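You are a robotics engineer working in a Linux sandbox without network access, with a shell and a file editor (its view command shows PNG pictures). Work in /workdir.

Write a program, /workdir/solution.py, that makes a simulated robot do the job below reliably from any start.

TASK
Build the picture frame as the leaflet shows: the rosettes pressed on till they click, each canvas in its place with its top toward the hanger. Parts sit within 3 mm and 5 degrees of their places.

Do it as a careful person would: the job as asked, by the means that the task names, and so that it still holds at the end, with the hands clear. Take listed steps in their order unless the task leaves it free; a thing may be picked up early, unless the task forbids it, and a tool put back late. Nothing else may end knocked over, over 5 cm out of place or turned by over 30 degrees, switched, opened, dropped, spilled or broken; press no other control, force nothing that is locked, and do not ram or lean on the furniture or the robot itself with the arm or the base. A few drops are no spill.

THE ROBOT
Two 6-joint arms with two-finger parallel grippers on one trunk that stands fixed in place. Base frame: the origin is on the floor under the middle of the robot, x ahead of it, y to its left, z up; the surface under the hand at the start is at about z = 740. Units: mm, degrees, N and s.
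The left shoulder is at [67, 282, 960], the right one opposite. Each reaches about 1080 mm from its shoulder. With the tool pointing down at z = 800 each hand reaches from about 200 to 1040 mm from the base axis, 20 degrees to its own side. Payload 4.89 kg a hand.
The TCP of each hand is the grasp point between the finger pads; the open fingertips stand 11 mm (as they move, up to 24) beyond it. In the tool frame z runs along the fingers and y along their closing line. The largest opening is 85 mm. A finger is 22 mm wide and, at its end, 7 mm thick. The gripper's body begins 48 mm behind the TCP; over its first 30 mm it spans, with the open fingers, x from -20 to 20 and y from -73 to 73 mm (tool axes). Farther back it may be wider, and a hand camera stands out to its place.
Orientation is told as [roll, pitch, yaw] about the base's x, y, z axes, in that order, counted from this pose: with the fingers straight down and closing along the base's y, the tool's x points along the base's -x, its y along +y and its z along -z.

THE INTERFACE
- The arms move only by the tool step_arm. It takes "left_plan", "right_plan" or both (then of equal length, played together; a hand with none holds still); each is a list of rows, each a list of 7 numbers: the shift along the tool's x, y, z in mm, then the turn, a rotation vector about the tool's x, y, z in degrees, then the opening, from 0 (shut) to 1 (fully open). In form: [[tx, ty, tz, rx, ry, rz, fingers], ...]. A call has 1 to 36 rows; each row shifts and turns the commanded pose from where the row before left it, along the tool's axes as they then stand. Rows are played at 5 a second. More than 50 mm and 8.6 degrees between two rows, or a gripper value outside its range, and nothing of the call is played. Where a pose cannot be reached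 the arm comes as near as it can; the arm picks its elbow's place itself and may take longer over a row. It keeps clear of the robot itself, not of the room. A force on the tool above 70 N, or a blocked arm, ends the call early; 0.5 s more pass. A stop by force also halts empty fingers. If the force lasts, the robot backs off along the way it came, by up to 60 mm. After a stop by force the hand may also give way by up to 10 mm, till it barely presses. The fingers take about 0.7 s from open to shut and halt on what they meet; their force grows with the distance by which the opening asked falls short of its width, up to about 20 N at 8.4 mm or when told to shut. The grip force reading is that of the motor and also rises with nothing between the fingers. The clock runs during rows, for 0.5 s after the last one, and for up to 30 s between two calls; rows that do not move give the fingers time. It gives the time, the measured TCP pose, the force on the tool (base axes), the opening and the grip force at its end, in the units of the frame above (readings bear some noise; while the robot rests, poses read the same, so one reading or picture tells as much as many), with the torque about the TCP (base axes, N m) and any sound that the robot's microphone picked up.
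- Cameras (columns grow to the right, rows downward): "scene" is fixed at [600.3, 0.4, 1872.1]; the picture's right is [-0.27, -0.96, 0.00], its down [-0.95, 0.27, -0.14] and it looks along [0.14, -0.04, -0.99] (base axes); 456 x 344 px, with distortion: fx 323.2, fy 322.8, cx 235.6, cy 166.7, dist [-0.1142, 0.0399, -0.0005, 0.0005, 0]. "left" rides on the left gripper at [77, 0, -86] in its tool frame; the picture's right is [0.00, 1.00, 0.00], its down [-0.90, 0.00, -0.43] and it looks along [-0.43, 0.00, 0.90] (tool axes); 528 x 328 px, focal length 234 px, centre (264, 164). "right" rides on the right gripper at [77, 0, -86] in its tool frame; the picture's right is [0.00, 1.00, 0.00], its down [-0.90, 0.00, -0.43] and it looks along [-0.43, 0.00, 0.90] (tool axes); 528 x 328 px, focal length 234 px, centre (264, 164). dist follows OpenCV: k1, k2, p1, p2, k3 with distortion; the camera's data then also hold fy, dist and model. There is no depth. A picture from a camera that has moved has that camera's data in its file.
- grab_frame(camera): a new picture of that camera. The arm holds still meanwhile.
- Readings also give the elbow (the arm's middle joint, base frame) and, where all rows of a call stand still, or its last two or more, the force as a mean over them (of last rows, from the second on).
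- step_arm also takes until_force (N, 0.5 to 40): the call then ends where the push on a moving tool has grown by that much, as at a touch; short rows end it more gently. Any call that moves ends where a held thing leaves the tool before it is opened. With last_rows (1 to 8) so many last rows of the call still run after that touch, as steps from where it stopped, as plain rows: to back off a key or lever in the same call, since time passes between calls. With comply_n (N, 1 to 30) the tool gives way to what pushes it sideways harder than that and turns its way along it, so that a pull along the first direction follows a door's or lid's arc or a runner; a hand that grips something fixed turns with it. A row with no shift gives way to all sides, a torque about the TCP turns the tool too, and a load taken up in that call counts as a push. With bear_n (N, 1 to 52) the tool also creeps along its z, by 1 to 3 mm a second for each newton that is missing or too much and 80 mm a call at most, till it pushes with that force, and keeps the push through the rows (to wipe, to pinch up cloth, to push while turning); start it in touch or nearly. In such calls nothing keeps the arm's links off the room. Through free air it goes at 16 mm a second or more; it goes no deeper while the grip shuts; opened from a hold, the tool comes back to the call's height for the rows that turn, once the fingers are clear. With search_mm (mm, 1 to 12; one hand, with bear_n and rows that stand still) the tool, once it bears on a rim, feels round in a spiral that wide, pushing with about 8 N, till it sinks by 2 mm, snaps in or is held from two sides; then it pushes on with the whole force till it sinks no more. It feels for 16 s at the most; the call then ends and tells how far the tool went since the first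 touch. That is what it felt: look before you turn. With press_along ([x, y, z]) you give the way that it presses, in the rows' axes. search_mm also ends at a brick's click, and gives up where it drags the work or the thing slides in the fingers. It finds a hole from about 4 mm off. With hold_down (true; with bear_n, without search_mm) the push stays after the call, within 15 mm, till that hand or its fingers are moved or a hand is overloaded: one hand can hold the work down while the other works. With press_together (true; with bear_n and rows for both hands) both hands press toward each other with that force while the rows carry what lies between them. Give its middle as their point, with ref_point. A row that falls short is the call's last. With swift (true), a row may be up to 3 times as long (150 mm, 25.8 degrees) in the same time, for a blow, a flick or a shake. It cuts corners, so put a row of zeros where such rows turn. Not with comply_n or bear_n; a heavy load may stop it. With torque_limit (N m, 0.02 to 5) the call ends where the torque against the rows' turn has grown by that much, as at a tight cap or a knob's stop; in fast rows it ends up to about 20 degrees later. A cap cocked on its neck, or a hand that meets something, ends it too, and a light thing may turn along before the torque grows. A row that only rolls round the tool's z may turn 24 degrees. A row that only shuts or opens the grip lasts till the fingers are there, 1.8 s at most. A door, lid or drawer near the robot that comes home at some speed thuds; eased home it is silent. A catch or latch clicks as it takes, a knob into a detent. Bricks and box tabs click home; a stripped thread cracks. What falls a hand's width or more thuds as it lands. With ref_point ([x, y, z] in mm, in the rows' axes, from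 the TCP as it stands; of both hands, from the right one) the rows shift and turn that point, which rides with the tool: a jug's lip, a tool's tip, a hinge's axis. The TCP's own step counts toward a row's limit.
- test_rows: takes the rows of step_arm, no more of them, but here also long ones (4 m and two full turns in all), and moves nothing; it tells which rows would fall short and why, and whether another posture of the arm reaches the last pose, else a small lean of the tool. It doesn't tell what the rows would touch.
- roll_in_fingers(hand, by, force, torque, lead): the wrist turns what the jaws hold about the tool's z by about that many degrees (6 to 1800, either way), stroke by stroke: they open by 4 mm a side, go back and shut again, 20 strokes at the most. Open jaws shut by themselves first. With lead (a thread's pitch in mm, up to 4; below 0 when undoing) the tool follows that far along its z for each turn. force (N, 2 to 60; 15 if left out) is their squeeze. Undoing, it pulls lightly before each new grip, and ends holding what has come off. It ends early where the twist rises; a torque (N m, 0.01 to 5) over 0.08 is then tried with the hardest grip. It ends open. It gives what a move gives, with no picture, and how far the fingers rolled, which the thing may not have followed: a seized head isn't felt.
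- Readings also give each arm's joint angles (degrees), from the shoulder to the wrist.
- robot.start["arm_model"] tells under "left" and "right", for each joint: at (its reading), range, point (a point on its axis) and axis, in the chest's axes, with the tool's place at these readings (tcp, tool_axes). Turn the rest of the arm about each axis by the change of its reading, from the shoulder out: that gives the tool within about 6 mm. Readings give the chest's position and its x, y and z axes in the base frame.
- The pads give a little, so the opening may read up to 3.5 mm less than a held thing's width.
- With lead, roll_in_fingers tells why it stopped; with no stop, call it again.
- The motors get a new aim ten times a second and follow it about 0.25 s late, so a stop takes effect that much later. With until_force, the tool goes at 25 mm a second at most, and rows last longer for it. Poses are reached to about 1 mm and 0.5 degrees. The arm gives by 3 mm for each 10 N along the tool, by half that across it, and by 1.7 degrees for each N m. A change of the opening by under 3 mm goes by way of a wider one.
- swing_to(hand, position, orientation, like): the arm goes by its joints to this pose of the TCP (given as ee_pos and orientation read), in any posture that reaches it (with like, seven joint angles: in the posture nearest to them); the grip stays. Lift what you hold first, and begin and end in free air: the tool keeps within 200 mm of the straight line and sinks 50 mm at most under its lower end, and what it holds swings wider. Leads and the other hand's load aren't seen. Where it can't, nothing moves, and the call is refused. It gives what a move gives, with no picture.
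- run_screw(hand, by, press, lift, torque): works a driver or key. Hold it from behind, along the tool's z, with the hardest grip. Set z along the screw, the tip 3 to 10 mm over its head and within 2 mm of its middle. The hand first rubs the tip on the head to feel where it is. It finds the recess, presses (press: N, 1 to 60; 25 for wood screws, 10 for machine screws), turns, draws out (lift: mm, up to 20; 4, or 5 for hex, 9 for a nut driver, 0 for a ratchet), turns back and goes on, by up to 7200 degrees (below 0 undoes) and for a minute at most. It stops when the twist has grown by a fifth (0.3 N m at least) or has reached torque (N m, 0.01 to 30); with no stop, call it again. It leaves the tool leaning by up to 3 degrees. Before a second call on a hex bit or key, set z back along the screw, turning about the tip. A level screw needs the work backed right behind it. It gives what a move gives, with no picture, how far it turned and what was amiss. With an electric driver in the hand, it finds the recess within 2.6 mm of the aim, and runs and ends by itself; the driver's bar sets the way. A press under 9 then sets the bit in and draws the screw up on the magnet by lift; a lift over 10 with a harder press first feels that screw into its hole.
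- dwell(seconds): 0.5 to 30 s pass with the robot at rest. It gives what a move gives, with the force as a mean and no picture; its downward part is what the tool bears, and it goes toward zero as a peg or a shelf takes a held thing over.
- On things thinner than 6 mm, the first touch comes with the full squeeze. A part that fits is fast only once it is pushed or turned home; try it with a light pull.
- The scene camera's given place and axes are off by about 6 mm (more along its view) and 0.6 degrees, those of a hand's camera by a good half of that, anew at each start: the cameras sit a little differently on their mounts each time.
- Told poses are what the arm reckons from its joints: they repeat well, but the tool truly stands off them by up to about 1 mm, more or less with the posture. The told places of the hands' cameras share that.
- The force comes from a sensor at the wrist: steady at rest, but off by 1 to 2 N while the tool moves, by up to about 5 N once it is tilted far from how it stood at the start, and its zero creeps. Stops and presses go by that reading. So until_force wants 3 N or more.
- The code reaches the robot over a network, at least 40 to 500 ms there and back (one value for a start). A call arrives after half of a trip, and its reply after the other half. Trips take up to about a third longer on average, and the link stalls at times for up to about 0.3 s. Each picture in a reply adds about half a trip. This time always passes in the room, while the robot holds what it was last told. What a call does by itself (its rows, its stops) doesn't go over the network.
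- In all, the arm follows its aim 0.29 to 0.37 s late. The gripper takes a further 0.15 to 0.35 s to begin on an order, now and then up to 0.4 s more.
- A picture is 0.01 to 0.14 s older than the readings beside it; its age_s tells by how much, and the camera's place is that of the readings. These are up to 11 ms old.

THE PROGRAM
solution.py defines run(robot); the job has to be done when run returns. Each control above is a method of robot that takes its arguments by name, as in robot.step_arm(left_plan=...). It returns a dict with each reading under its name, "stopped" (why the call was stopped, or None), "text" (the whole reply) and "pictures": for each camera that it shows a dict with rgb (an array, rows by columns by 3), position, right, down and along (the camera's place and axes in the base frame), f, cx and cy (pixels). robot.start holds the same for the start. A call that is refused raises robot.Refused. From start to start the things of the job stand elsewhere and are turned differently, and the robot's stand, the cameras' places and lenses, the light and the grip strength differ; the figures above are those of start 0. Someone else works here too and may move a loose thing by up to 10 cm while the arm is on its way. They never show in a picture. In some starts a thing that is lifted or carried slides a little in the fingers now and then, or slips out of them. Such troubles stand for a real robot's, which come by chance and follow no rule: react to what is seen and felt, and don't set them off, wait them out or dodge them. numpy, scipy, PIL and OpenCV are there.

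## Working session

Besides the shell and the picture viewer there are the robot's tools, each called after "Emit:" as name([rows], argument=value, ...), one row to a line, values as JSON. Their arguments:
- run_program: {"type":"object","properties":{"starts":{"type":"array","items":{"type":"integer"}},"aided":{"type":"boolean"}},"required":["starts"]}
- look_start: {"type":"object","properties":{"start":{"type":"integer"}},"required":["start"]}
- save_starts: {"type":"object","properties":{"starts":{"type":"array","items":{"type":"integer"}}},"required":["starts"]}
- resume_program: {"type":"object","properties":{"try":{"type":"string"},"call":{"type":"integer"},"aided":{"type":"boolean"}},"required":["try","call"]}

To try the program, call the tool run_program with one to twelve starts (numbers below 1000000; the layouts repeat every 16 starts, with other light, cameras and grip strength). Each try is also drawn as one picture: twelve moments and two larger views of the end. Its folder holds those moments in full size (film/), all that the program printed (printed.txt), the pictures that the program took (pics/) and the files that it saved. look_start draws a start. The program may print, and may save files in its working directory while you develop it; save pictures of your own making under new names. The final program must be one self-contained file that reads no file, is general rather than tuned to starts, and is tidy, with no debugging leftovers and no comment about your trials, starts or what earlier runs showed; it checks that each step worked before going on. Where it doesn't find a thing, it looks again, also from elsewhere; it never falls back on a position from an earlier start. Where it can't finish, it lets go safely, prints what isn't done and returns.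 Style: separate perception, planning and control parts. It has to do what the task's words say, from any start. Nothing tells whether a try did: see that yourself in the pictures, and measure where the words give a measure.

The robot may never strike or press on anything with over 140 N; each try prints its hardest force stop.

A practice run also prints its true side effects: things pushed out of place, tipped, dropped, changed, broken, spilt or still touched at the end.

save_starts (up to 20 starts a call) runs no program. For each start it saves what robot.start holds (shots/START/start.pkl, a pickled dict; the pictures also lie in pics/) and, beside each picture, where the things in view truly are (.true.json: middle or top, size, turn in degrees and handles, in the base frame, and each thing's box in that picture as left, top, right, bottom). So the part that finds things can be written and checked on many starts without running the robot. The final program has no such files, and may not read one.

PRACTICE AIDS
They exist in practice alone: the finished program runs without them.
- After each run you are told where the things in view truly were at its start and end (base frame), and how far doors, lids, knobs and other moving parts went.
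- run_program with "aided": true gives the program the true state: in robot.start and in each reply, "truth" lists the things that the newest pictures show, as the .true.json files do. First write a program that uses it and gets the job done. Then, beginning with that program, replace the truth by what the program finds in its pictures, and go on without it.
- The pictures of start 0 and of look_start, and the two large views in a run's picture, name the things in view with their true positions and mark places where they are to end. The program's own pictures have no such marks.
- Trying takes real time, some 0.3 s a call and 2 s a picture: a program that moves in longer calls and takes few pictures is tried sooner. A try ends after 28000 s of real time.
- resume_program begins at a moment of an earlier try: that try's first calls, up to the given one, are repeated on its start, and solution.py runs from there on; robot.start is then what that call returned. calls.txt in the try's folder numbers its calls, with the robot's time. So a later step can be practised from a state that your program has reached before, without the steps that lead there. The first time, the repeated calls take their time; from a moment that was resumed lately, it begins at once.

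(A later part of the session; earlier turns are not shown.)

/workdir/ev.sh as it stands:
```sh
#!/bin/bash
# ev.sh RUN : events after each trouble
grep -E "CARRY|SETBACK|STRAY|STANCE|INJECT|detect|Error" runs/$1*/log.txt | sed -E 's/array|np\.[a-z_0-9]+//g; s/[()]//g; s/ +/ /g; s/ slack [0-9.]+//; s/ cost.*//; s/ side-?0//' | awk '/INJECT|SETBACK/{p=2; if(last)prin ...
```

Emit:
run_program(starts=[48,49,51,52,58,60,61,62,63,69], aided=true)

```text
start 48: the program ran to its end; ended at 1655 s after 648 calls; force stops 0; side effects: none; picture: runs/021_start48/film.png
truly, at the start (base frame, mm): backing board middle [906.0, -50.0, 754.0], turned -90.0 degrees; long frame rail middle [715.0, -81.0, 747.0], turned -85.0 degrees; short frame rail middle [936.0, -232.0, 747.0], turned 2.0 degrees; long frame rail middle [782.0, -15.0, 747.0], turned -89.0 degrees; short frame rail middle [917.0, -326.0, 747.0], turned -41.0 degrees; long divider middle [1041.0, 38.0, 746.0], turned -86.0 degrees; short divider middle [751.0, -367.0, 746.0], turned -122.0 degrees; short divider middle [716.0, -512.0, 746.0], turned 74.0 degrees; small hill canvas middle [751.0, 299.0, 749.0], turned -105.0 degrees; small palm canvas middle [982.0, 162.0, 749.0], turned 88.0 degrees; small sunflower canvas middle [1008.0, 365.0, 749.0], turned -40.0 degrees; small harbour canvas middle [726.0, 188.0, 749.0], turned 136.0 degrees; small cat canvas middle [867.0, 262.0, 749.0], turned 4.0 degrees; small poppy canvas middle [891.0, 165.0, 749.0], turned 132.0 degrees; corner rosette middle [787.0, -267.0, 747.0], turned -52.0 degrees; corner rosette middle [975.0, -495.0, 747.0], turned 52.0 degrees
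truly, at the end (base frame, mm): backing board middle [906.0, -50.0, 754.0], turned -90.0 degrees; long frame rail middle [827.0, -50.0, 755.0], turned 90.0 degrees; short frame rail middle [895.0, -178.0, 755.0], turned 0.0 degrees; long frame rail middle [963.0, -50.0, 755.0], turned -90.0 degrees; short frame rail middle [895.0, 77.0, 755.0], turned 0.0 degrees; long divider middle [1041.0, 38.0, 746.0], turned -86.0 degrees; short divider middle [751.0, -367.0, 746.0], turned -122.0 degrees; short divider middle [716.0, -512.0, 746.0], turned 74.0 degrees; small hill canvas middle [751.0, 299.0, 749.0], turned -105.0 degrees; small palm canvas middle [982.0, 162.0, 749.0], turned 88.0 degrees; small sunflower canvas middle [1008.0, 365.0, 749.0], turned -40.0 degrees; small harbour canvas middle [726.0, 188.0, 749.0], turned 136.0 degrees; small cat canvas middle [867.0, 262.0, 749.0], turned 4.0 degrees; small poppy canvas middle [891.0, 165.0, 749.0], turned 132.0 degrees; corner rosette middle [827.0, 77.0, 769.0], turned -134.0 degrees; corner rosette middle [963.0, -178.0, 769.0], turned 133.0 degrees
the long rail has left the fingers
the fingers did not get round the long rail on its side
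the fingers did not get round the long rail on its side
the rosette has left the fingers
no way to fetch the top left rosette
no way to fetch the top left rosette
no way to fetch the top left rosette
no way to fetch the top left rosette
no way to fetch the top left rosette
no way to fetch the top left rosette
no way to fetch the top left rosette
no way to fetch the top left rosette
no way to fetch the top left rosette
no way to fetch the top left rosette
no way to fetch the top left rosette
no way to fetch the top left rosette
no way to fetch the top left rosette
no way to fetch the top left rosette
not done: top left rosette, long divider, left short divider, right short divider, hill canvas, palm canvas, sunflower canvas, harbour canvas, cat canvas, poppy canvas
calls 648 views 266 real 2342s (steps 1754 pics 339 cpu 202 mem 464)

start 49: the program ran to its end; ended at 1740 s after 703 calls; force stops 0; side effects: none; picture: runs/021_start49/film.png
truly, at the start (base frame, mm): backing board middle [856.0, 8.0, 754.0], turned -90.0 degrees; long frame rail middle [669.0, -48.0, 747.0], turned 85.0 degrees; short frame rail middle [862.0, -206.0, 747.0], turned 4.0 degrees; long frame rail middle [731.0, 2.0, 747.0], turned -90.0 degrees; short frame rail middle [879.0, -260.0, 747.0], turned 0.0 degrees; long divider middle [994.0, -16.0, 746.0], turned -97.0 degrees; short divider middle [840.0, -318.0, 746.0], turned 8.0 degrees; short divider middle [756.0, -431.0, 746.0], turned -149.0 degrees; small hill canvas middle [785.0, 301.0, 749.0], turned -58.0 degrees; small palm canvas middle [942.0, 194.0, 749.0], turned -1.0 degrees; small sunflower canvas middle [890.0, 307.0, 749.0], turned -156.0 degrees; small harbour canvas middle [863.0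, 406.0, 749.0], turned -60.0 degrees; small cat canvas middle [675.0, 379.0, 749.0], turned 8.0 degrees; small poppy canvas middle [685.0, 215.0, 749.0], turned -70.0 degrees; corner rosette middle [1105.0, -207.0, 747.0], turned 145.0 degrees; corner rosette middle [726.0, -190.0, 747.0], turned 39.0 degrees
truly, at the end (base frame, mm): backing board middle [856.0, 8.0, 754.0], turned -90.0 degrees; long frame rail middle [913.0, 8.0, 755.0], turned -90.0 degrees; short frame rail middle [846.0, 136.0, 755.0], turned 0.0 degrees; long frame rail middle [777.0, 9.0, 755.0], turned 90.0 degrees; short frame rail middle [844.0, -119.0, 755.0], turned 0.0 degrees; long divider middle [845.0, 8.0, 754.0], turned -90.0 degrees; short divider middle [845.0, -32.0, 754.0], turned 180.0 degrees; short divider middle [929.0, 21.0, 767.0], turned -151.0 degrees; small hill canvas middle [785.0, 301.0, 749.0], turned -58.0 degrees; small palm canvas middle [942.0, 194.0, 749.0], turned -1.0 degrees; small sunflower canvas middle [889.0, 307.0, 749.0], turned -157.0 degrees; small harbour canvas middle [863.0, 406.0, 749.0], turned -60.0 degrees; small cat canvas middle [675.0, 379.0, 749.0], turned 8.0 degrees; small poppy canvas middle [685.0, 215.0, 749.0], turned -70.0 degrees; corner rosette middle [913.0, 135.0, 769.0], turned 46.0 degrees; corner rosette middle [777.0, -119.0, 769.0], turned -44.0 degrees
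the long rail has left the fingers
the short rail is not where it was
the rosette has left the fingers
the rosette on its back has left the fingers
the short divider has left the fingers
no way to fetch the left short divider
no way to fetch the left short divider
no way to fetch the left short divider
no way to fetch the left short divider
no way to fetch the left short divider
no way to fetch the left short divider
no way to fetch the left short divider
no way to fetch the left short divider
no way to fetch the left short divider
no way to fetch the left short divider
no way to fetch the left short divider
no way to fetch the left short divider
no way to fetch the left short divider
no way to fetch the left short divider
not done: left short divider, hill canvas, palm canvas, sunflower canvas, harbour canvas, cat canvas, poppy canvas
calls 703 views 275 real 2641s (steps 1883 pics 318 cpu 396 mem 501)

start 51: the program ran to its end; ended at 2279 s after 981 calls; force stops 0; side effects: none; picture: runs/021_start51/film.png
truly, at the start (base frame, mm): backing board middle [856.0, 0.0, 754.0], turned -90.0 degrees; long frame rail middle [663.0, -31.0, 747.0], turned -89.0 degrees; short frame rail middle [963.0, -204.0, 747.0], turned 1.0 degrees; long frame rail middle [728.0, -1.0, 747.0], turned -93.0 degrees; short frame rail middle [917.0, -283.0, 747.0], turned -18.0 degrees; long divider middle [1003.0, 22.0, 746.0], turned 89.0 degrees; short divider middle [1027.0, -372.0, 746.0], turned -180.0 degrees; short divider middle [702.0, -369.0, 746.0], turned 158.0 degrees; small hill canvas middle [940.0, 283.0, 749.0], turned 121.0 degrees; small palm canvas middle [713.0, 198.0, 749.0], turned 105.0 degrees; small sunflower canvas middle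 [706.0, 359.0, 749.0], turned -96.0 degrees; small harbour canvas middle [906.0, 191.0, 749.0], turned -16.0 degrees; small cat canvas middle [802.0, 422.0, 749.0], turned 26.0 degrees; small poppy canvas middle [815.0, 215.0, 749.0], turned 88.0 degrees; corner rosette middle [674.0, -459.0, 747.0], turned -123.0 degrees; corner rosette middle [809.0, -229.0, 747.0], turned -160.0 degrees
truly, at the end (base frame, mm): backing board middle [856.0, 0.0, 754.0], turned -90.0 degrees; long frame rail middle [913.0, 0.0, 755.0], turned 90.0 degrees; short frame rail middle [845.0, 128.0, 755.0], turned 0.0 degrees; long frame rail middle [777.0, 0.0, 755.0], turned 90.0 degrees; short frame rail middle [845.0, -127.0, 755.0], turned -180.0 degrees; long divider middle [845.0, 1.0, 754.0], turned -90.0 degrees; short divider middle [845.0, 40.0, 755.0], turned 0.0 degrees; short divider middle [845.0, -39.0, 755.0], turned 0.0 degrees; small hill canvas middle [876.0, 80.0, 760.0], turned -90.0 degrees; small palm canvas middle [713.0, 198.0, 749.0], turned 105.0 degrees; small sunflower canvas middle [875.0, -78.0, 760.0], turned -90.0 degrees; small harbour canvas middle [692.0, 197.0, 767.0], turned -2.0 degrees; small cat canvas middle [814.0, 1.0, 760.0], turned -90.0 degrees; small poppy canvas middle [815.0, -80.0, 760.0], turned -90.0 degrees; corner rosette middle [777.0, 127.0, 769.0], turned 136.0 degrees; corner rosette middle [778.0, -128.0, 769.0], turned 135.0 degrees
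the long rail has left the fingers
the long rail is not where it was
the rosette has left the fingers
the long divider is not where it was
the short divider is not where it was
the short divider has left the fingers
the harbour canvas has left the fingers
no way to fetch the palm canvas
no way to fetch the palm canvas
no way to fetch the palm canvas
no way to fetch the palm canvas
no way to fetch the palm canvas
no way to fetch the palm canvas
no way to fetch the palm canvas
no way to fetch the palm canvas
no way to fetch the palm canvas
no way to fetch the palm canvas
no way to fetch the palm canvas
no way to fetch the palm canvas
no way to fetch the palm canvas
no way to fetch the palm canvas
no way to fetch the palm canvas
not done: palm canvas, harbour canvas
calls 981 views 389 real 3346s (steps 2461 pics 397 cpu 434 mem 696)

start 52: the program ran to its end; ended at 1202 s after 514 calls; force stops 0; side effects: none; picture: runs/021_start52/film.png
truly, at the start (base frame, mm): backing board middle [848.0, -100.0, 754.0], turned -88.0 degrees; long frame rail middle [657.0, -103.0, 747.0], turned -87.0 degrees; short frame rail middle [839.0, -368.0, 747.0], turned 68.0 degrees; long frame rail middle [712.0, -62.0, 747.0], turned -93.0 degrees; short frame rail middle [1033.0, -357.0, 747.0], turned -93.0 degrees; long divider middle [1000.0, -66.0, 746.0], turned -78.0 degrees; short divider middle [746.0, -580.0, 746.0], turned -53.0 degrees; short divider middle [947.0, -328.0, 746.0], turned 105.0 degrees; small hill canvas middle [810.0, 282.0, 749.0], turned 126.0 degrees; small palm canvas middle [754.0, 159.0, 749.0], turned 78.0 degrees; small sunflower canvas middle [974.0, 319.0, 749.0], turned 78.0 degrees; small harbour canvas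 middle [892.0, 129.0, 749.0], turned -125.0 degrees; small cat canvas middle [700.0, 301.0, 749.0], turned 140.0 degrees; small poppy canvas middle [995.0, 122.0, 749.0], turned -130.0 degrees; corner rosette middle [975.0, -513.0, 747.0], turned 110.0 degrees; corner rosette middle [864.0, -529.0, 747.0], turned 160.0 degrees
truly, at the end (base frame, mm): backing board middle [899.0, -116.0, 754.0], turned -89.0 degrees; long frame rail middle [820.0, -118.0, 755.0], turned 91.0 degrees; short frame rail middle [890.0, -244.0, 755.0], turned 1.0 degrees; long frame rail middle [956.0, -115.0, 755.0], turned 91.0 degrees; short frame rail middle [886.0, 11.0, 755.0], turned 1.0 degrees; long divider middle [888.0, -115.0, 754.0], turned 91.0 degrees; short divider middle [889.0, -156.0, 754.0], turned -179.0 degrees; short divider middle [887.0, -76.0, 754.0], turned -179.0 degrees; small hill canvas middle [916.0, -36.0, 760.0], turned -89.0 degrees; small palm canvas middle [918.0, -115.0, 760.0], turned -89.0 degrees; small sunflower canvas middle [919.0, -195.0, 760.0], turned -89.0 degrees; small harbour canvas middle [855.0, -37.0, 760.0], turned -89.0 degrees; small cat canvas middle [857.0, -116.0, 760.0], turned -89.0 degrees; small poppy canvas middle [859.0, -196.0, 760.0], turned -89.0 degrees; corner rosette middle [958.0, -243.0, 769.0], turned 45.0 degrees; corner rosette middle [953.0, 12.0, 769.0], turned 90.0 degrees
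the right camera's views of the board do not agree
the short rail has left the fingers
the rosette has left the fingers
the short divider has left the fingers
the left arm was stopped: stopped in row 34 (left hand): the held thing left the tool; the commanded pose is now the measured one
the frame is built
calls 514 views 168 real 1896s (steps 1547 pics 226 cpu 100 mem 354)

start 58: the program ran to its end; ended at 1163 s after 516 calls; force stops 0; side effects: none; picture: runs/021_start58/film.png
truly, at the start (base frame, mm): backing board middle [864.0, 10.0, 754.0], turned -85.0 degrees; long frame rail middle [654.0, 20.0, 747.0], turned -87.0 degrees; short frame rail middle [738.0, -221.0, 747.0], turned 178.0 degrees; long frame rail middle [728.0, -1.0, 747.0], turned 93.0 degrees; short frame rail middle [961.0, -215.0, 747.0], turned 29.0 degrees; long divider middle [1030.0, 74.0, 746.0], turned 86.0 degrees; short divider middle [932.0, -305.0, 746.0], turned -175.0 degrees; short divider middle [740.0, -480.0, 746.0], turned -27.0 degrees; small hill canvas middle [848.0, 309.0, 749.0], turned -107.0 degrees; small palm canvas middle [686.0, 228.0, 749.0], turned -7.0 degrees; small sunflower canvas middle [943.0, 274.0, 749.0], turned -89.0 degrees; small harbour canvas middle [663.0, 326.0, 749.0], turned -100.0 degrees; small cat canvas middle [882.0, 424.0, 749.0], turned 153.0 degrees; small poppy canvas middle [1039.0, 310.0, 749.0], turned -67.0 degrees; corner rosette middle [726.0, -171.0, 747.0], turned 64.0 degrees; corner rosette middle [751.0, -381.0, 747.0], turned -145.0 degrees
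truly, at the end (base frame, mm): backing board middle [864.0, 10.0, 754.0], turned -86.0 degrees; long frame rail middle [785.0, 4.0, 755.0], turned -86.0 degrees; short frame rail middle [844.0, 137.0, 755.0], turned 4.0 degrees; long frame rail middle [921.0, 14.0, 755.0], turned -86.0 degrees; short frame rail middle [862.0, -118.0, 755.0], turned -176.0 degrees; long divider middle [853.0, 11.0, 754.0], turned 94.0 degrees; short divider middle [856.0, -29.0, 755.0], turned -176.0 degrees; short divider middle [849.0, 50.0, 755.0], turned -176.0 degrees; small hill canvas middle [877.0, 92.0, 760.0], turned -86.0 degrees; small palm canvas middle [882.0, 13.0, 760.0], turned -86.0 degrees; small sunflower canvas middle [889.0, -66.0, 760.0], turned -86.0 degrees; small harbour canvas middle [816.0, 88.0, 760.0], turned -86.0 degrees; small cat canvas middle [821.0, 9.0, 760.0], turned -86.0 degrees; small poppy canvas middle [828.0, -73.0, 760.0], turned -86.0 degrees; corner rosette middle [911.0, 141.0, 769.0], turned 3.0 degrees; corner rosette middle [795.0, -123.0, 769.0], turned 138.0 degrees
the long rail has left the fingers
the long rail has left the fingers
the long rail has left the fingers
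the rosette has left the fingers
the long divider has left the fingers
the palm canvas has left the fingers
the frame is built
calls 516 views 167 real 1878s (steps 1521 pics 186 cpu 129 mem 354)

start 60: the program ran to its end; ended at 1063 s after 471 calls; force stops 0; side effects: none; picture: runs/021_start60/film.png
truly, at the start (base frame, mm): backing board middle [866.0, 43.0, 754.0], turned -89.0 degrees; long frame rail middle [652.0, 0.0, 747.0], turned -93.0 degrees; short frame rail middle [871.0, -146.0, 747.0], turned -10.0 degrees; long frame rail middle [718.0, 18.0, 747.0], turned -96.0 degrees; short frame rail middle [932.0, -208.0, 747.0], turned -5.0 degrees; long divider middle [1004.0, 120.0, 746.0], turned -92.0 degrees; short divider middle [809.0, -276.0, 746.0], turned 79.0 degrees; short divider middle [904.0, -297.0, 746.0], turned 135.0 degrees; small hill canvas middle [844.0, 439.0, 749.0], turned 63.0 degrees; small palm canvas middle [916.0, 260.0, 749.0], turned 95.0 degrees; small sunflower canvas middle [836.0, 284.0, 749.0], turned -68.0 degrees; small harbour canvas middle [955.0, 405.0, 749.0], turned 34.0 degrees; small cat canvas middle [700.0, 394.0, 749.0], turned -90.0 degrees; small poppy canvas middle [693.0, 263.0, 749.0], turned 100.0 degrees; corner rosette middle [850.0, -435.0, 747.0], turned 44.0 degrees; corner rosette middle [729.0, -163.0, 747.0], turned 52.0 degrees
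truly, at the end (base frame, mm): backing board middle [865.0, 43.0, 754.0], turned -89.0 degrees; long frame rail middle [922.0, 44.0, 755.0], turned 91.0 degrees; short frame rail middle [856.0, -85.0, 755.0], turned 1.0 degrees; long frame rail middle [786.0, 41.0, 755.0], turned 91.0 degrees; short frame rail middle [852.0, 171.0, 755.0], turned 1.0 degrees; long divider middle [854.0, 44.0, 754.0], turned -89.0 degrees; short divider middle [854.0, 4.0, 754.0], turned 1.0 degrees; short divider middle [853.0, 83.0, 754.0], turned -179.0 degrees; small hill canvas middle [882.0, 124.0, 760.0], turned -89.0 degrees; small palm canvas middle [884.0, 45.0, 760.0], turned -89.0 degrees; small sunflower canvas middle [885.0, -35.0, 760.0], turned -89.0 degrees; small harbour canvas middle [821.0, 123.0, 760.0], turned -89.0 degrees; small cat canvas middle [823.0, 44.0, 760.0], turned -89.0 degrees; small poppy canvas middle [824.0, -37.0, 760.0], turned -89.0 degrees; corner rosette middle [924.0, -83.0, 769.0], turned 91.0 degrees; corner rosette middle [919.0, 171.0, 769.0], turned -44.0 degrees
the short rail is not where it was
the short rail has left the fingers
the short rail has left the fingers
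the rosette has left the fingers
the short divider has left the fingers
the harbour canvas has left the fingers
the frame is built
calls 471 views 156 real 1547s (steps 1223 pics 192 cpu 94 mem 341)

start 61: the program ran to its end; ended at 1243 s after 555 calls; force stops 0; side effects: none; picture: runs/021_start61/film.png
truly, at the start (base frame, mm): backing board middle [869.0, -20.0, 754.0], turned -90.0 degrees; long frame rail middle [661.0, -32.0, 747.0], turned -88.0 degrees; short frame rail middle [925.0, -211.0, 747.0], turned 1.0 degrees; long frame rail middle [741.0, -26.0, 747.0], turned -87.0 degrees; short frame rail middle [875.0, -293.0, 747.0], turned 6.0 degrees; long divider middle [1007.0, -3.0, 746.0], turned 88.0 degrees; short divider middle [960.0, -408.0, 746.0], turned -17.0 degrees; short divider middle [768.0, -372.0, 746.0], turned 91.0 degrees; small hill canvas middle [701.0, 398.0, 749.0], turned -107.0 degrees; small palm canvas middle [817.0, 317.0, 749.0], turned -8.0 degrees; small sunflower canvas middle [834.0, 468.0, 749.0], turned 121.0 degrees; small harbour canvas middle [927.0, 359.0, 749.0], turned 179.0 degrees; small cat canvas middle [883.0, 202.0, 749.0], turned -2.0 degrees; small poppy canvas middle [987.0, 192.0, 749.0], turned 156.0 degrees; corner rosette middle [691.0, -354.0, 747.0], turned -23.0 degrees; corner rosette middle [673.0, -211.0, 747.0], turned 50.0 degrees
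truly, at the end (base frame, mm): backing board middle [869.0, -20.0, 754.0], turned -90.0 degrees; long frame rail middle [926.0, -20.0, 755.0], turned 90.0 degrees; short frame rail middle [858.0, -147.0, 755.0], turned 0.0 degrees; long frame rail middle [791.0, -20.0, 755.0], turned 90.0 degrees; short frame rail middle [858.0, 107.0, 755.0], turned -180.0 degrees; long divider middle [1007.0, -3.0, 746.0], turned 88.0 degrees; short divider middle [960.0, -408.0, 746.0], turned -17.0 degrees; short divider middle [768.0, -372.0, 746.0], turned 91.0 degrees; small hill canvas middle [701.0, 398.0, 749.0], turned -107.0 degrees; small palm canvas middle [817.0, 317.0, 749.0], turned -8.0 degrees; small sunflower canvas middle [834.0, 468.0, 749.0], turned 121.0 degrees; small harbour canvas middle [927.0, 359.0, 749.0], turned 179.0 degrees; small cat canvas middle [883.0, 202.0, 749.0], turned -2.0 degrees; small poppy canvas middle [987.0, 192.0, 749.0], turned 156.0 degrees; corner rosette middle [790.0, 107.0, 769.0], turned -136.0 degrees; corner rosette middle [795.0, -405.0, 747.0], turned 48.0 degrees
the long rail has left the fingers
the top rail does not show in its place
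the rosette has left the fingers
no way to fetch the top left rosette
no way to fetch the top left rosette
no way to fetch the top left rosette
no way to fetch the top left rosette
no way to fetch the top left rosette
no way to fetch the top left rosette
no way to fetch the top left rosette
no way to fetch the top left rosette
no way to fetch the top left rosette
no way to fetch the top left rosette
no way to fetch the top left rosette
no way to fetch the top left rosette
no way to fetch the top left rosette
no way to fetch the top left rosette
no way to fetch the top left rosette
not done: top left rosette, long divider, left short divider, right short divider, hill canvas, palm canvas, sunflower canvas, harbour canvas, cat canvas, poppy canvas
calls 555 views 229 real 1702s (steps 1238 pics 283 cpu 127 mem 422)

start 62: the program ran to its end; ended at 1190 s after 514 calls; force stops 0; side effects: none; picture: runs/021_start62/film.png
truly, at the start (base frame, mm): backing board middle [851.0, 86.0, 754.0], turned -91.0 degrees; long frame rail middle [656.0, 85.0, 747.0], turned -94.0 degrees; short frame rail middle [822.0, -112.0, 747.0], turned -7.0 degrees; long frame rail middle [720.0, 86.0, 747.0], turned -93.0 degrees; short frame rail middle [817.0, -361.0, 747.0], turned 149.0 degrees; long divider middle [979.0, 156.0, 746.0], turned -96.0 degrees; short divider middle [1025.0, 27.0, 746.0], turned 95.0 degrees; short divider middle [698.0, -155.0, 746.0], turned -85.0 degrees; small hill canvas middle [843.0, 452.0, 749.0], turned 105.0 degrees; small palm canvas middle [711.0, 297.0, 749.0], turned 149.0 degrees; small sunflower canvas middle [963.0, 504.0, 749.0], turned 21.0 degrees; small harbour canvas middle [961.0, 354.0, 749.0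], turned -14.0 degrees; small cat canvas middle [687.0, 440.0, 749.0], turned 139.0 degrees; small poppy canvas middle [830.0, 333.0, 749.0], turned 13.0 degrees; corner rosette middle [951.0, -123.0, 747.0], turned 65.0 degrees; corner rosette middle [748.0, -225.0, 747.0], turned 98.0 degrees
truly, at the end (base frame, mm): backing board middle [850.0, 87.0, 754.0], turned -91.0 degrees; long frame rail middle [771.0, 89.0, 755.0], turned 89.0 degrees; short frame rail middle [842.0, 215.0, 755.0], turned 179.0 degrees; long frame rail middle [907.0, 86.0, 755.0], turned 89.0 degrees; short frame rail middle [836.0, -40.0, 755.0], turned -1.0 degrees; long divider middle [838.0, 88.0, 754.0], turned -91.0 degrees; short divider middle [839.0, 128.0, 754.0], turned 179.0 degrees; short divider middle [838.0, 48.0, 754.0], turned -1.0 degrees; small hill canvas middle [871.0, 167.0, 760.0], turned -92.0 degrees; small palm canvas middle [869.0, 88.0, 760.0], turned -91.0 degrees; small sunflower canvas middle [867.0, 7.0, 760.0], turned -91.0 degrees; small harbour canvas middle [810.0, 169.0, 760.0], turned -91.0 degrees; small cat canvas middle [808.0, 89.0, 760.0], turned -92.0 degrees; small poppy canvas middle [806.0, 9.0, 760.0], turned -91.0 degrees; corner rosette middle [904.0, -42.0, 769.0], turned 44.0 degrees; corner rosette middle [909.0, 213.0, 769.0], turned 45.0 degrees
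the long rail has left the fingers
the rosette is not where it was
the rosette has left the fingers
the short divider has left the fingers
the cat canvas has left the fingers
the cat canvas is not where it was
the frame is built
calls 514 views 168 real 1793s (steps 1435 pics 194 cpu 116 mem 355)

start 63: the program ran to its end; ended at 1197 s after 495 calls; force stops 0; side effects: none; picture: runs/021_start63/film.png
truly, at the start (base frame, mm): backing board middle [850.0, -48.0, 754.0], turned 87.0 degrees; long frame rail middle [667.0, -120.0, 747.0], turned -85.0 degrees; short frame rail middle [806.0, -243.0, 747.0], turned 4.0 degrees; long frame rail middle [721.0, -50.0, 747.0], turned -90.0 degrees; short frame rail middle [823.0, -302.0, 747.0], turned 169.0 degrees; long divider middle [1008.0, -27.0, 746.0], turned -108.0 degrees; short divider middle [886.0, -369.0, 746.0], turned -17.0 degrees; short divider middle [976.0, -278.0, 746.0], turned -51.0 degrees; small hill canvas middle [1047.0, 282.0, 749.0], turned -100.0 degrees; small palm canvas middle [821.0, 176.0, 749.0], turned 176.0 degrees; small sunflower canvas middle [864.0, 382.0, 749.0], turned -44.0 degrees; small harbour canvas middle [708.0, 353.0, 749.0], turned -110.0 degrees; small cat canvas middle [725.0, 182.0, 749.0], turned -155.0 degrees; small poppy canvas middle [925.0, 240.0, 749.0], turned 133.0 degrees; corner rosette middle [702.0, -299.0, 747.0], turned -136.0 degrees; corner rosette middle [764.0, -374.0, 747.0], turned 25.0 degrees
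truly, at the end (base frame, mm): backing board middle [848.0, -48.0, 754.0], turned 87.0 degrees; long frame rail middle [927.0, -53.0, 755.0], turned -93.0 degrees; short frame rail middle [865.0, 79.0, 755.0], turned -3.0 degrees; long frame rail middle [791.0, -46.0, 755.0], turned -93.0 degrees; short frame rail middle [853.0, -176.0, 755.0], turned 177.0 degrees; long divider middle [859.0, -48.0, 754.0], turned -93.0 degrees; short divider middle [857.0, -88.0, 754.0], turned -3.0 degrees; short divider middle [861.0, -8.0, 754.0], turned -3.0 degrees; small hill canvas middle [824.0, -128.0, 760.0], turned 87.0 degrees; small palm canvas middle [828.0, -48.0, 760.0], turned 87.0 degrees; small sunflower canvas middle [831.0, 33.0, 760.0], turned 87.0 degrees; small harbour canvas middle [885.0, -131.0, 760.0], turned 87.0 degrees; small cat canvas middle [889.0, -49.0, 760.0], turned 87.0 degrees; small poppy canvas middle [893.0, 30.0, 760.0], turned 87.0 degrees; corner rosette middle [933.0, 75.0, 769.0], turned 178.0 degrees; corner rosette middle [785.0, -173.0, 769.0], turned 133.0 degrees
the long rail is not where it was
the short rail has left the fingers
the rosette has left the fingers
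the fingers did not get round the rosette on its back
the short divider has left the fingers
the frame is built
calls 495 views 157 real 1733s (steps 1382 pics 225 cpu 86 mem 340)

start 69: the program ran to its end; ended at 1221 s after 462 calls; force stops 0; side effects: none; picture: runs/021_start69/film.png
truly, at the start (base frame, mm): backing board middle [844.0, -28.0, 754.0], turned -88.0 degrees; long frame rail middle [651.0, -118.0, 747.0], turned -89.0 degrees; short frame rail middle [699.0, -363.0, 747.0], turned 71.0 degrees; long frame rail middle [707.0, -58.0, 747.0], turned -89.0 degrees; short frame rail middle [885.0, -279.0, 747.0], turned -12.0 degrees; long divider middle [990.0, -103.0, 746.0], turned 81.0 degrees; short divider middle [1019.0, -302.0, 746.0], turned 108.0 degrees; short divider middle [1006.0, -440.0, 746.0], turned 80.0 degrees; small hill canvas middle [925.0, 384.0, 749.0], turned 161.0 degrees; small palm canvas middle [663.0, 145.0, 749.0], turned 11.0 degrees; small sunflower canvas middle [990.0, 136.0, 749.0], turned -94.0 degrees; small harbour canvas middle [961.0, 281.0, 749.0], turned -91.0 degrees; small cat canvas middle [876.0, 201.0, 749.0], turned 110.0 degrees; small poppy canvas middle [693.0, 259.0, 749.0], turned 151.0 degrees; corner rosette middle [773.0, -401.0, 747.0], turned 89.0 degrees; corner rosette middle [768.0, -543.0, 747.0], turned -170.0 degrees
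truly, at the end (base frame, mm): backing board middle [818.0, -79.0, 754.0], turned -88.0 degrees; long frame rail middle [739.0, -82.0, 755.0], turned 92.0 degrees; short frame rail middle [699.0, -363.0, 747.0], turned 71.0 degrees; long frame rail middle [706.0, -58.0, 747.0], turned -88.0 degrees; short frame rail middle [885.0, -279.0, 747.0], turned -12.0 degrees; long divider middle [990.0, -103.0, 746.0], turned 81.0 degrees; short divider middle [1019.0, -302.0, 746.0], turned 108.0 degrees; short divider middle [1006.0, -440.0, 746.0], turned 80.0 degrees; small hill canvas middle [925.0, 384.0, 749.0], turned 161.0 degrees; small palm canvas middle [663.0, 145.0, 749.0], turned 11.0 degrees; small sunflower canvas middle [990.0, 136.0, 749.0], turned -94.0 degrees; small harbour canvas middle [961.0, 281.0, 749.0], turned -91.0 degrees; small cat canvas middle [876.0, 201.0, 749.0], turned 110.0 degrees; small poppy canvas middle [693.0, 259.0, 749.0], turned 151.0 degrees; corner rosette middle [773.0, -401.0, 747.0], turned 89.0 degrees; corner rosette middle [768.0, -543.0, 747.0], turned -170.0 degrees
the right camera's views of the board do not agree
no way to fetch the top rail
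no way to fetch the top rail
no way to fetch the top rail
no way to fetch the top rail
no way to fetch the top rail
no way to fetch the top rail
no way to fetch the top rail
no way to fetch the top rail
no way to fetch the top rail
no way to fetch the top rail
no way to fetch the top rail
no way to fetch the top rail
no way to fetch the top rail
no way to fetch the top rail
no way to fetch the top rail
no way to fetch the top rail
not done: top rail, left rail, right rail, bottom left rosette, top left rosette, bottom right rosette, top right rosette, long divider, left short divider, right short divider, hill canvas, palm canvas, sunflower canvas, harbour canvas, cat canvas, poppy canvas
calls 462 views 210 real 1659s (steps 1113 pics 268 cpu 234 mem 400)
```

```bash
cd /workdir; for s in 48 49 51 61 69; do echo "== $s"; W=190 ./ev.sh 021_start$s | awk '!s[substr($0,index($0," "),60)]++' | head -34; done
```

```text
== 48
[70] CARRY long rail [781.57 -14.86] right x88 yaw0 lean37 w23 -> top rail
[79] INJECT long rail frame level [850. -8.]
[80] SETBACK the long rail has left the fingers
[82] detect []
[86] STRAY long rail [31, 32, 33] ['long rail on its side', [863.94, -5.23, 750.51], 97, 'tilt', 0, 0.72, 'long rail on its side', [654.86, -72.33, 740. ], -90, 'tilt', 0, 0.48, 'long rail o
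[92] STANCE long rail on its side [34, 35, 36] [864. -6.] z10.5 tilt 0 0.76
[92] CARRY long rail on its side [864.27 -5.75] left x0 yaw0 lean0 w14 -> turn over
[99] SETBACK the fingers did not get round the long rail on its side
[102] CARRY long rail on its side [864.37 -9.45] left x0 yaw180 lean0 w14 -> turn over
[110] CARRY long rail on its side [863.84 -4.88] right x-25 yaw0 lean0 w14 -> turn over
[139] STANCE long rail [46, 47, 48] [700. -21.] z0.0 tilt 0 0.94
[139] CARRY long rail [699.9 -20.68] right x88 yaw0 lean37 w23 -> top rail
[233] CARRY rosette [ 723.38 -267.13] left x2 yaw45 lean-15 w22 -> top left rosette
[243] INJECT rosette frame tilted [861. 21.]
[244] SETBACK the rosette has left the fingers
[250] STRAY rosette [78, 79, 80] ['rosette on its back', [850.89, 18.74, 750.8 ], -159, 'tilt', 0, 0.98]
[256] STANCE rosette on its back [81, 82, 83] [851. 19.] z10.8 tilt 0 1.02
[279] STRAY rosette [92, 93, 94] ['rosette on its back', [850.84, 18.41, 750.8 ], -157, 'tilt', 0, 1.01]
[286] STANCE rosette on its back [95, 96, 97] [851. 19.] z10.8 tilt 0 1.00
[309] STRAY rosette [106, 107, 108] ['rosette on its back', [851.12, 18.64, 750.8 ], -162, 'tilt', 0, 0.99]
[316] STANCE rosette on its back [109, 110, 111] [851. 19.] z10.8 tilt 0 0.97
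[339] STRAY rosette [120, 121, 122] ['rosette on its back', [851.12, 18.62, 750.8 ], -162, 'tilt', 0, 0.99]
[346] STANCE rosette on its back [123, 124, 125] [851. 19.] z10.8 tilt 0 1.01
[369] STRAY rosette [134, 135, 136] ['rosette on its back', [850.97, 18.59, 750.8 ], -156, 'tilt', 0, 0.99]
[376] STANCE rosette on its back [137, 138, 139] [851. 19.] z10.8 tilt 0 1.00
[399] STRAY rosette [148, 149, 150] ['rosette on its back', [851.11, 18.44, 750.79], -156, 'tilt', 0, 0.99]
[406] STANCE rosette on its back [151, 152, 153] [851. 19.] z10.8 tilt 0 1.02
[429] STRAY rosette [162, 163, 164] ['rosette on its back', [850.96, 18.58, 750.8 ], -158, 'tilt', 0, 1.01]
[436] STANCE rosette on its back [165, 166, 167] [851. 19.] z10.8 tilt 0 1.03
[459] STRAY rosette [176, 177, 178] ['rosette on its back', [851.12, 18.6 , 750.8 ], -161, 'tilt', 0, 0.98]
[466] STANCE rosette on its back [179, 180, 181] [851. 19.] z10.8 tilt 0 1.03
[489] STRAY rosette [190, 191, 192] ['rosette on its back', [851.24, 18.46, 750.79], -155, 'tilt', 0, 0.97]
[496] STANCE rosette on its back [193, 194, 195] [851. 19.] z10.8 tilt 0 1.01
[519] STRAY rosette [204, 205, 206] ['rosette on its back', [851.07, 18.76, 750.8 ], -161, 'tilt', 0, 0.97]
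== 49
[66] CARRY long rail [669.02 -48.15] left x-48 yaw0 lean-15 w23 -> top rail
[75] INJECT long rail part level [891. 322.]
[76] SETBACK the long rail has left the fingers
[78] detect []
[82] STRAY long rail [31, 32, 33] ['long rail', [899.71, 315.55, 757.4 ], 67, 'tilt', 0, 0.79, 'long rail', [899.71, 315.55, 757.4 ], 67, 'tilt', 0, 0.78, 'long rail on its back', [631.21, 3
[88] STANCE long rail [34, 35, 36] [900. 316.] z17.4 tilt 0 0.98
[88] CARRY long rail [899.77 315.55] left x-48 yaw0 lean-15 w23 -> top rail
[104] CARRY short rail [ 862.07 -206.08] right x0 yaw0 lean0 w23 -> right rail
[107] SETBACK the short rail is not where it was
[109] detect ['short rail', [918.0, -175.0], 4, 0.87]
[115] STANCE short rail [44, 45, 46] [ 918. -175.] z0.0 tilt 0 1.02
[115] CARRY short rail [ 879.56 -260.23] right x0 yaw0 lean0 w23 -> right rail
[132] CARRY short rail [ 918.06 -174.85] right x2 yaw0 lean-15 w23 -> left rail
[150] CARRY rosette [ 686.78 -341.17] right x0 yaw0 lean0 w22 -> bottom right rosette
[158] INJECT rosette frame tilted [796. 103.]
[159] SETBACK the rosette has left the fingers
[165] STRAY rosette [59, 60, 61] ['rosette on its back', [826.95, 78.65, 751.18], 36, 'tilt', 0, 0.84]
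[173] STANCE rosette on its back [62, 63, 64] [826. 79.] z11.2 tilt 0 0.82
[173] CARRY rosette on its back [826.09 78.52] left x0 yaw0 lean0 w22 -> 'spot', [700., 40.], -75
[191] STANCE rosette on its back [67, 68, 69] [700. 40.] z0.0 tilt 0 0.93
[191] CARRY rosette on its back [699.61 39.94] left x-5 yaw180 lean-30 w22 -> turn over
[198] SETBACK the rosette on its back has left the fingers
[201] detect ['rosette', [703.0, 30.0], 10, 0.89]
[207] STANCE rosette on its back [73, 74, 75] [701. 30.] z0.0 tilt 0 0.89
[207] CARRY rosette on its back [700.95 29.52] left x-5 yaw180 lean-30 w22 -> turn over
[225] STANCE rosette [78, 79, 80] [699. 83.] z0.0 tilt 0 0.94
[225] CARRY rosette [ 727.07 -190.39] left x0 yaw0 lean0 w22 -> bottom right rosette
[289] STANCE rosette [96, 97, 98] [700. -39.] z0.0 tilt 0 0.94
[289] CARRY rosette [700.15 -38.69] left x0 yaw0 lean0 w22 -> top left rosette
[339] CARRY short divider [ 756.78 -431.19] right x-21 yaw180 lean0 w8 -> left short divider
[348] INJECT short divider frame tilted [907. 46.]
[349] SETBACK the short divider has left the fingers
[357] STRAY short divider [115, 116, 117] ['short divider on its back', [1044.83, -39.73, 740. ], 82, 'tilt', 0, 0.27, 'short divider on its side', [1046.53, -17.72, 740. ], -98, 'tilt', 0, 
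[381] STRAY short divider [126, 127, 128] ['short divider on its side', [1040.12, -45.91, 745.26], -98, 'tilt', 43, 0.13, 'short divider on its side', [1043.34, -19.2 , 745.05], -93, 'tilt',
== 51
[51] CARRY long rail [728.06 -1.35] left x-50 yaw0 lean0 w23 -> bottom rail
[59] INJECT long rail frame level [809. -7.]
[60] SETBACK the long rail has left the fingers
[62] detect []
[66] STRAY long rail [26, 27, 28] ['long rail', [805.07, -5.98, 750.63], 27, 'tilt', 0, 0.73, 'long rail on its back', [ 599.51, -147.16, 740. ], 90, 'tilt', 0, 0.11]
[73] STANCE long rail [29, 30, 31] [805. -6.] z10.6 tilt 0 0.81
[73] CARRY long rail [805.24 -6.31] left x-50 yaw0 lean0 w23 -> bottom rail
[92] CARRY long rail [663. -31.52] left x-48 yaw0 lean-15 w23 -> top rail
[97] SETBACK the long rail is not where it was
[100] detect ['long rail', [670.0, 58.0], 89, 0.76]
[106] STANCE long rail [40, 41, 42] [669. 57.] z0.0 tilt 0 0.92
[106] CARRY long rail [669.04 57.37] left x-48 yaw0 lean-15 w23 -> top rail
[123] CARRY short rail [ 917.63 -283.6 ] right x0 yaw0 lean0 w23 -> right rail
[155] CARRY rosette [ 809.06 -229.61] right x0 yaw0 lean0 w22 -> bottom right rosette
[163] INJECT rosette table tilted [ 820. -300.]
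[164] SETBACK the rosette has left the fingers
[166] detect ['rosette', [831.0, -306.0], -8, 0.8, 'rosette', [675.0, -459.0], 8, 0.72]
[172] STANCE rosette [61, 62, 63] [ 831. -305.] z0.0 tilt 0 0.88
[178] STANCE rosette [64, 65, 66] [ 674. -459.] z0.0 tilt 0 0.80
[178] CARRY rosette [ 830.63 -305.43] right x0 yaw0 lean0 w22 -> bottom right rosette
[193] CARRY rosette [ 917.79 -427.61] right x0 yaw0 lean0 w22 -> top right rosette
[266] STANCE long divider [86, 87, 88] [ 840. -201.] z0.0 tilt 0 0.55
[266] STRAY long divider [86, 87, 88] ['long divider', [ 819.43, -309.8 , 740. ], 124, 'tilt', 0, -0.07]
[266] CARRY long divider [ 839.86 -200.8 ] right x19 yaw0 lean7 w8 -> long divider
[271] SETBACK the long divider is not where it was
[278] detect ['long divider', [840.0, -201.0], 0, 0.55]
[284] STANCE long divider [94, 95, 96] [ 840. -201.] z0.0 tilt 0 0.59
[284] STRAY long divider [94, 95, 96] ['long divider', [ 779.29, -255.23, 740. ], 123, 'tilt', 0, -0.06]
[284] CARRY long divider [ 839.85 -200.95] right x-20 yaw180 lean0 w8 -> long divider
[300] CARRY short divider [ 702.16 -369.01] right x-21 yaw180 lean0 w8 -> right short divider
[323] CARRY short divider [1027.56 -372.32] right x-27 yaw0 lean-7 w8 -> left short divider
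[328] SETBACK the short divider is not where it was
[331] detect ['short divider', [1026.0, -373.0], 0, 0.62]
[337] STANCE short divider [110, 111, 112] [1027. -372.] z0.0 tilt 0 0.72
== 61
[69] CARRY long rail [660.46 -32.2 ] right x58 yaw180 lean-15 w23 -> top rail
[78] INJECT long rail table tilted [ 720. -180.]
[79] SETBACK the long rail has left the fingers
[83] detect []
[87] STRAY long rail [31, 32, 33] ['long rail', [ 723.21, -179.67, 750.98], 69, 'tilt', 10, 0.53, 'long rail', [ 723.22, -179.68, 750.98], 69, 'tilt', 10, 0.53, 'long rail on its back', [ 74
[93] STANCE long rail [34, 35, 36] [ 724. -180.] z11.3 tilt 11 0.76
[93] CARRY long rail [ 723.76 -179.73] right x58 yaw180 lean-15 w23 -> top rail
[110] SETBACK the top rail does not show in its place
[116] CARRY short rail [ 924.69 -211.43] right x0 yaw0 lean0 w23 -> right rail
[132] CARRY short rail [ 874.55 -292.64] right x2 yaw180 lean15 w23 -> left rail
[178] CARRY rosette [ 672.24 -209.97] left x1 yaw45 lean-7 w22 -> top left rosette
[187] INJECT rosette table tilted [ 840. -320.]
[188] SETBACK the rosette has left the fingers
[196] STRAY rosette [65, 66, 67] ['rosette on its back', [ 795.56, -406.13, 740. ], 85, 'tilt', 0, 0.97, 'rosette on its back', [ 788.22, -150.78, 769.34], -76, 'tilt', 0, 0.45]
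[203] STANCE rosette on its back [68, 69, 70] [ 795. -406.] z0.0 tilt 0 1.07
[203] CARRY rosette [ 990.49 -168.34] right x-3 yaw0 lean15 w22 -> top right rosette
[235] detect ['rosette', [793.0, -406.0], 8, 0.76]
[241] STANCE rosette on its back [83, 84, 85] [ 795. -406.] z0.0 tilt 0 1.07
[259] detect ['rosette', [796.0, -406.0], 5, 0.8]
[265] STANCE rosette on its back [94, 95, 96] [ 795. -406.] z0.0 tilt 0 0.97
[283] detect ['rosette', [796.0, -405.0], -6, 0.79]
[289] STANCE rosette on its back [105, 106, 107] [ 795. -406.] z0.0 tilt 0 1.07
[307] detect ['rosette', [794.0, -406.0], 9, 0.76]
[313] STANCE rosette on its back [116, 117, 118] [ 795. -406.] z0.0 tilt 0 1.09
[331] detect ['rosette', [795.0, -406.0], 2, 0.81]
[337] STANCE rosette on its back [127, 128, 129] [ 795. -406.] z0.0 tilt 0 1.03
[355] detect ['rosette', [795.0, -406.0], -1, 0.76]
[361] STANCE rosette on its back [138, 139, 140] [ 795. -406.] z0.0 tilt 0 1.08
[379] detect ['rosette', [794.0, -406.0], 10, 0.76]
[385] STANCE rosette on its back [149, 150, 151] [ 795. -406.] z0.0 tilt 0 1.08
[403] detect ['rosette', [795.0, -406.0], 7, 0.77]
[409] STANCE rosette on its back [160, 161, 162] [ 795. -406.] z0.0 tilt 0 0.94
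[427] detect ['rosette', [794.0, -406.0], 4, 0.83]
[433] STANCE rosette on its back [171, 172, 173] [ 795. -406.] z0.0 tilt 0 1.09
== 69
[52] detect ['board', [804.0, -80.0], 92, 0.86]
[85] detect ['long rail', [706.0, -58.0], 91, 0.82, 'long rail', [650.0, -117.0], 91, 0.79, 'short rail', [884.0, -278.0], 168, 0.88, 'short rail', [699.0, -362.0], 71, 0.84, 'hill canvas', 
[85] CARRY long rail [ 649.7 -117.12] left x-50 yaw0 lean0 w23 -> bottom rail
[118] detect ['long rail', [705.0, -58.0], 92, 0.81]
[124] STANCE long rail [53, 54, 55] [705. -58.] z0.0 tilt 0 0.95
[142] detect ['long rail', [705.0, -58.0], 92, 0.79]
[148] STANCE long rail [64, 65, 66] [705. -58.] z0.0 tilt 0 0.95
[166] detect ['long rail', [705.0, -58.0], 92, 0.8]
[172] STANCE long rail [75, 76, 77] [704. -58.] z0.0 tilt 0 0.93
[196] STANCE long rail [86, 87, 88] [705. -57.] z0.0 tilt 0 0.89
[214] detect ['long rail', [704.0, -58.0], 92, 0.76]
[220] STANCE long rail [97, 98, 99] [705. -58.] z0.0 tilt 0 0.76
[238] detect ['long rail', [705.0, -57.0], 92, 0.75]
[244] STANCE long rail [108, 109, 110] [705. -57.] z0.0 tilt 0 0.92
[262] detect ['long rail', [704.0, -57.0], 92, 0.81]
[268] STANCE long rail [119, 120, 121] [705. -58.] z0.0 tilt 0 0.91
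[292] STANCE long rail [130, 131, 132] [705. -58.] z0.0 tilt 0 0.97
[310] detect ['long rail', [705.0, -58.0], 92, 0.78]
[316] STANCE long rail [141, 142, 143] [705. -58.] z0.0 tilt 0 0.87
[340] STANCE long rail [152, 153, 154] [704. -58.] z0.0 tilt 0 0.93
[364] STANCE long rail [163, 164, 165] [705. -57.] z0.0 tilt 0 0.98
[388] STANCE long rail [174, 175, 176] [705. -58.] z0.0 tilt 0 0.99
[406] detect ['long rail', [705.0, -57.0], 92, 0.8]
[412] STANCE long rail [185, 186, 187] [705. -57.] z0.0 tilt 0 0.69
[412] STRAY long rail [185, 186, 187] ['long rail', [704.62, -57.43, 740. ], 92, 'tilt', 0, 0.69, 'long rail', [704.62, -57.43, 740. ], 92, 'tilt', 0, 0.69]
[430] detect ['long rail', [705.0, -58.0], 92, 0.77]
[436] STANCE long rail [196, 197, 198] [705. -58.] z0.0 tilt 0 0.96
[454] detect ['long rail', [705.0, -57.0], 92, 0.78]
[460] STANCE long rail [207, 208, 209] [705. -58.] z0.0 tilt 0 0.88
```

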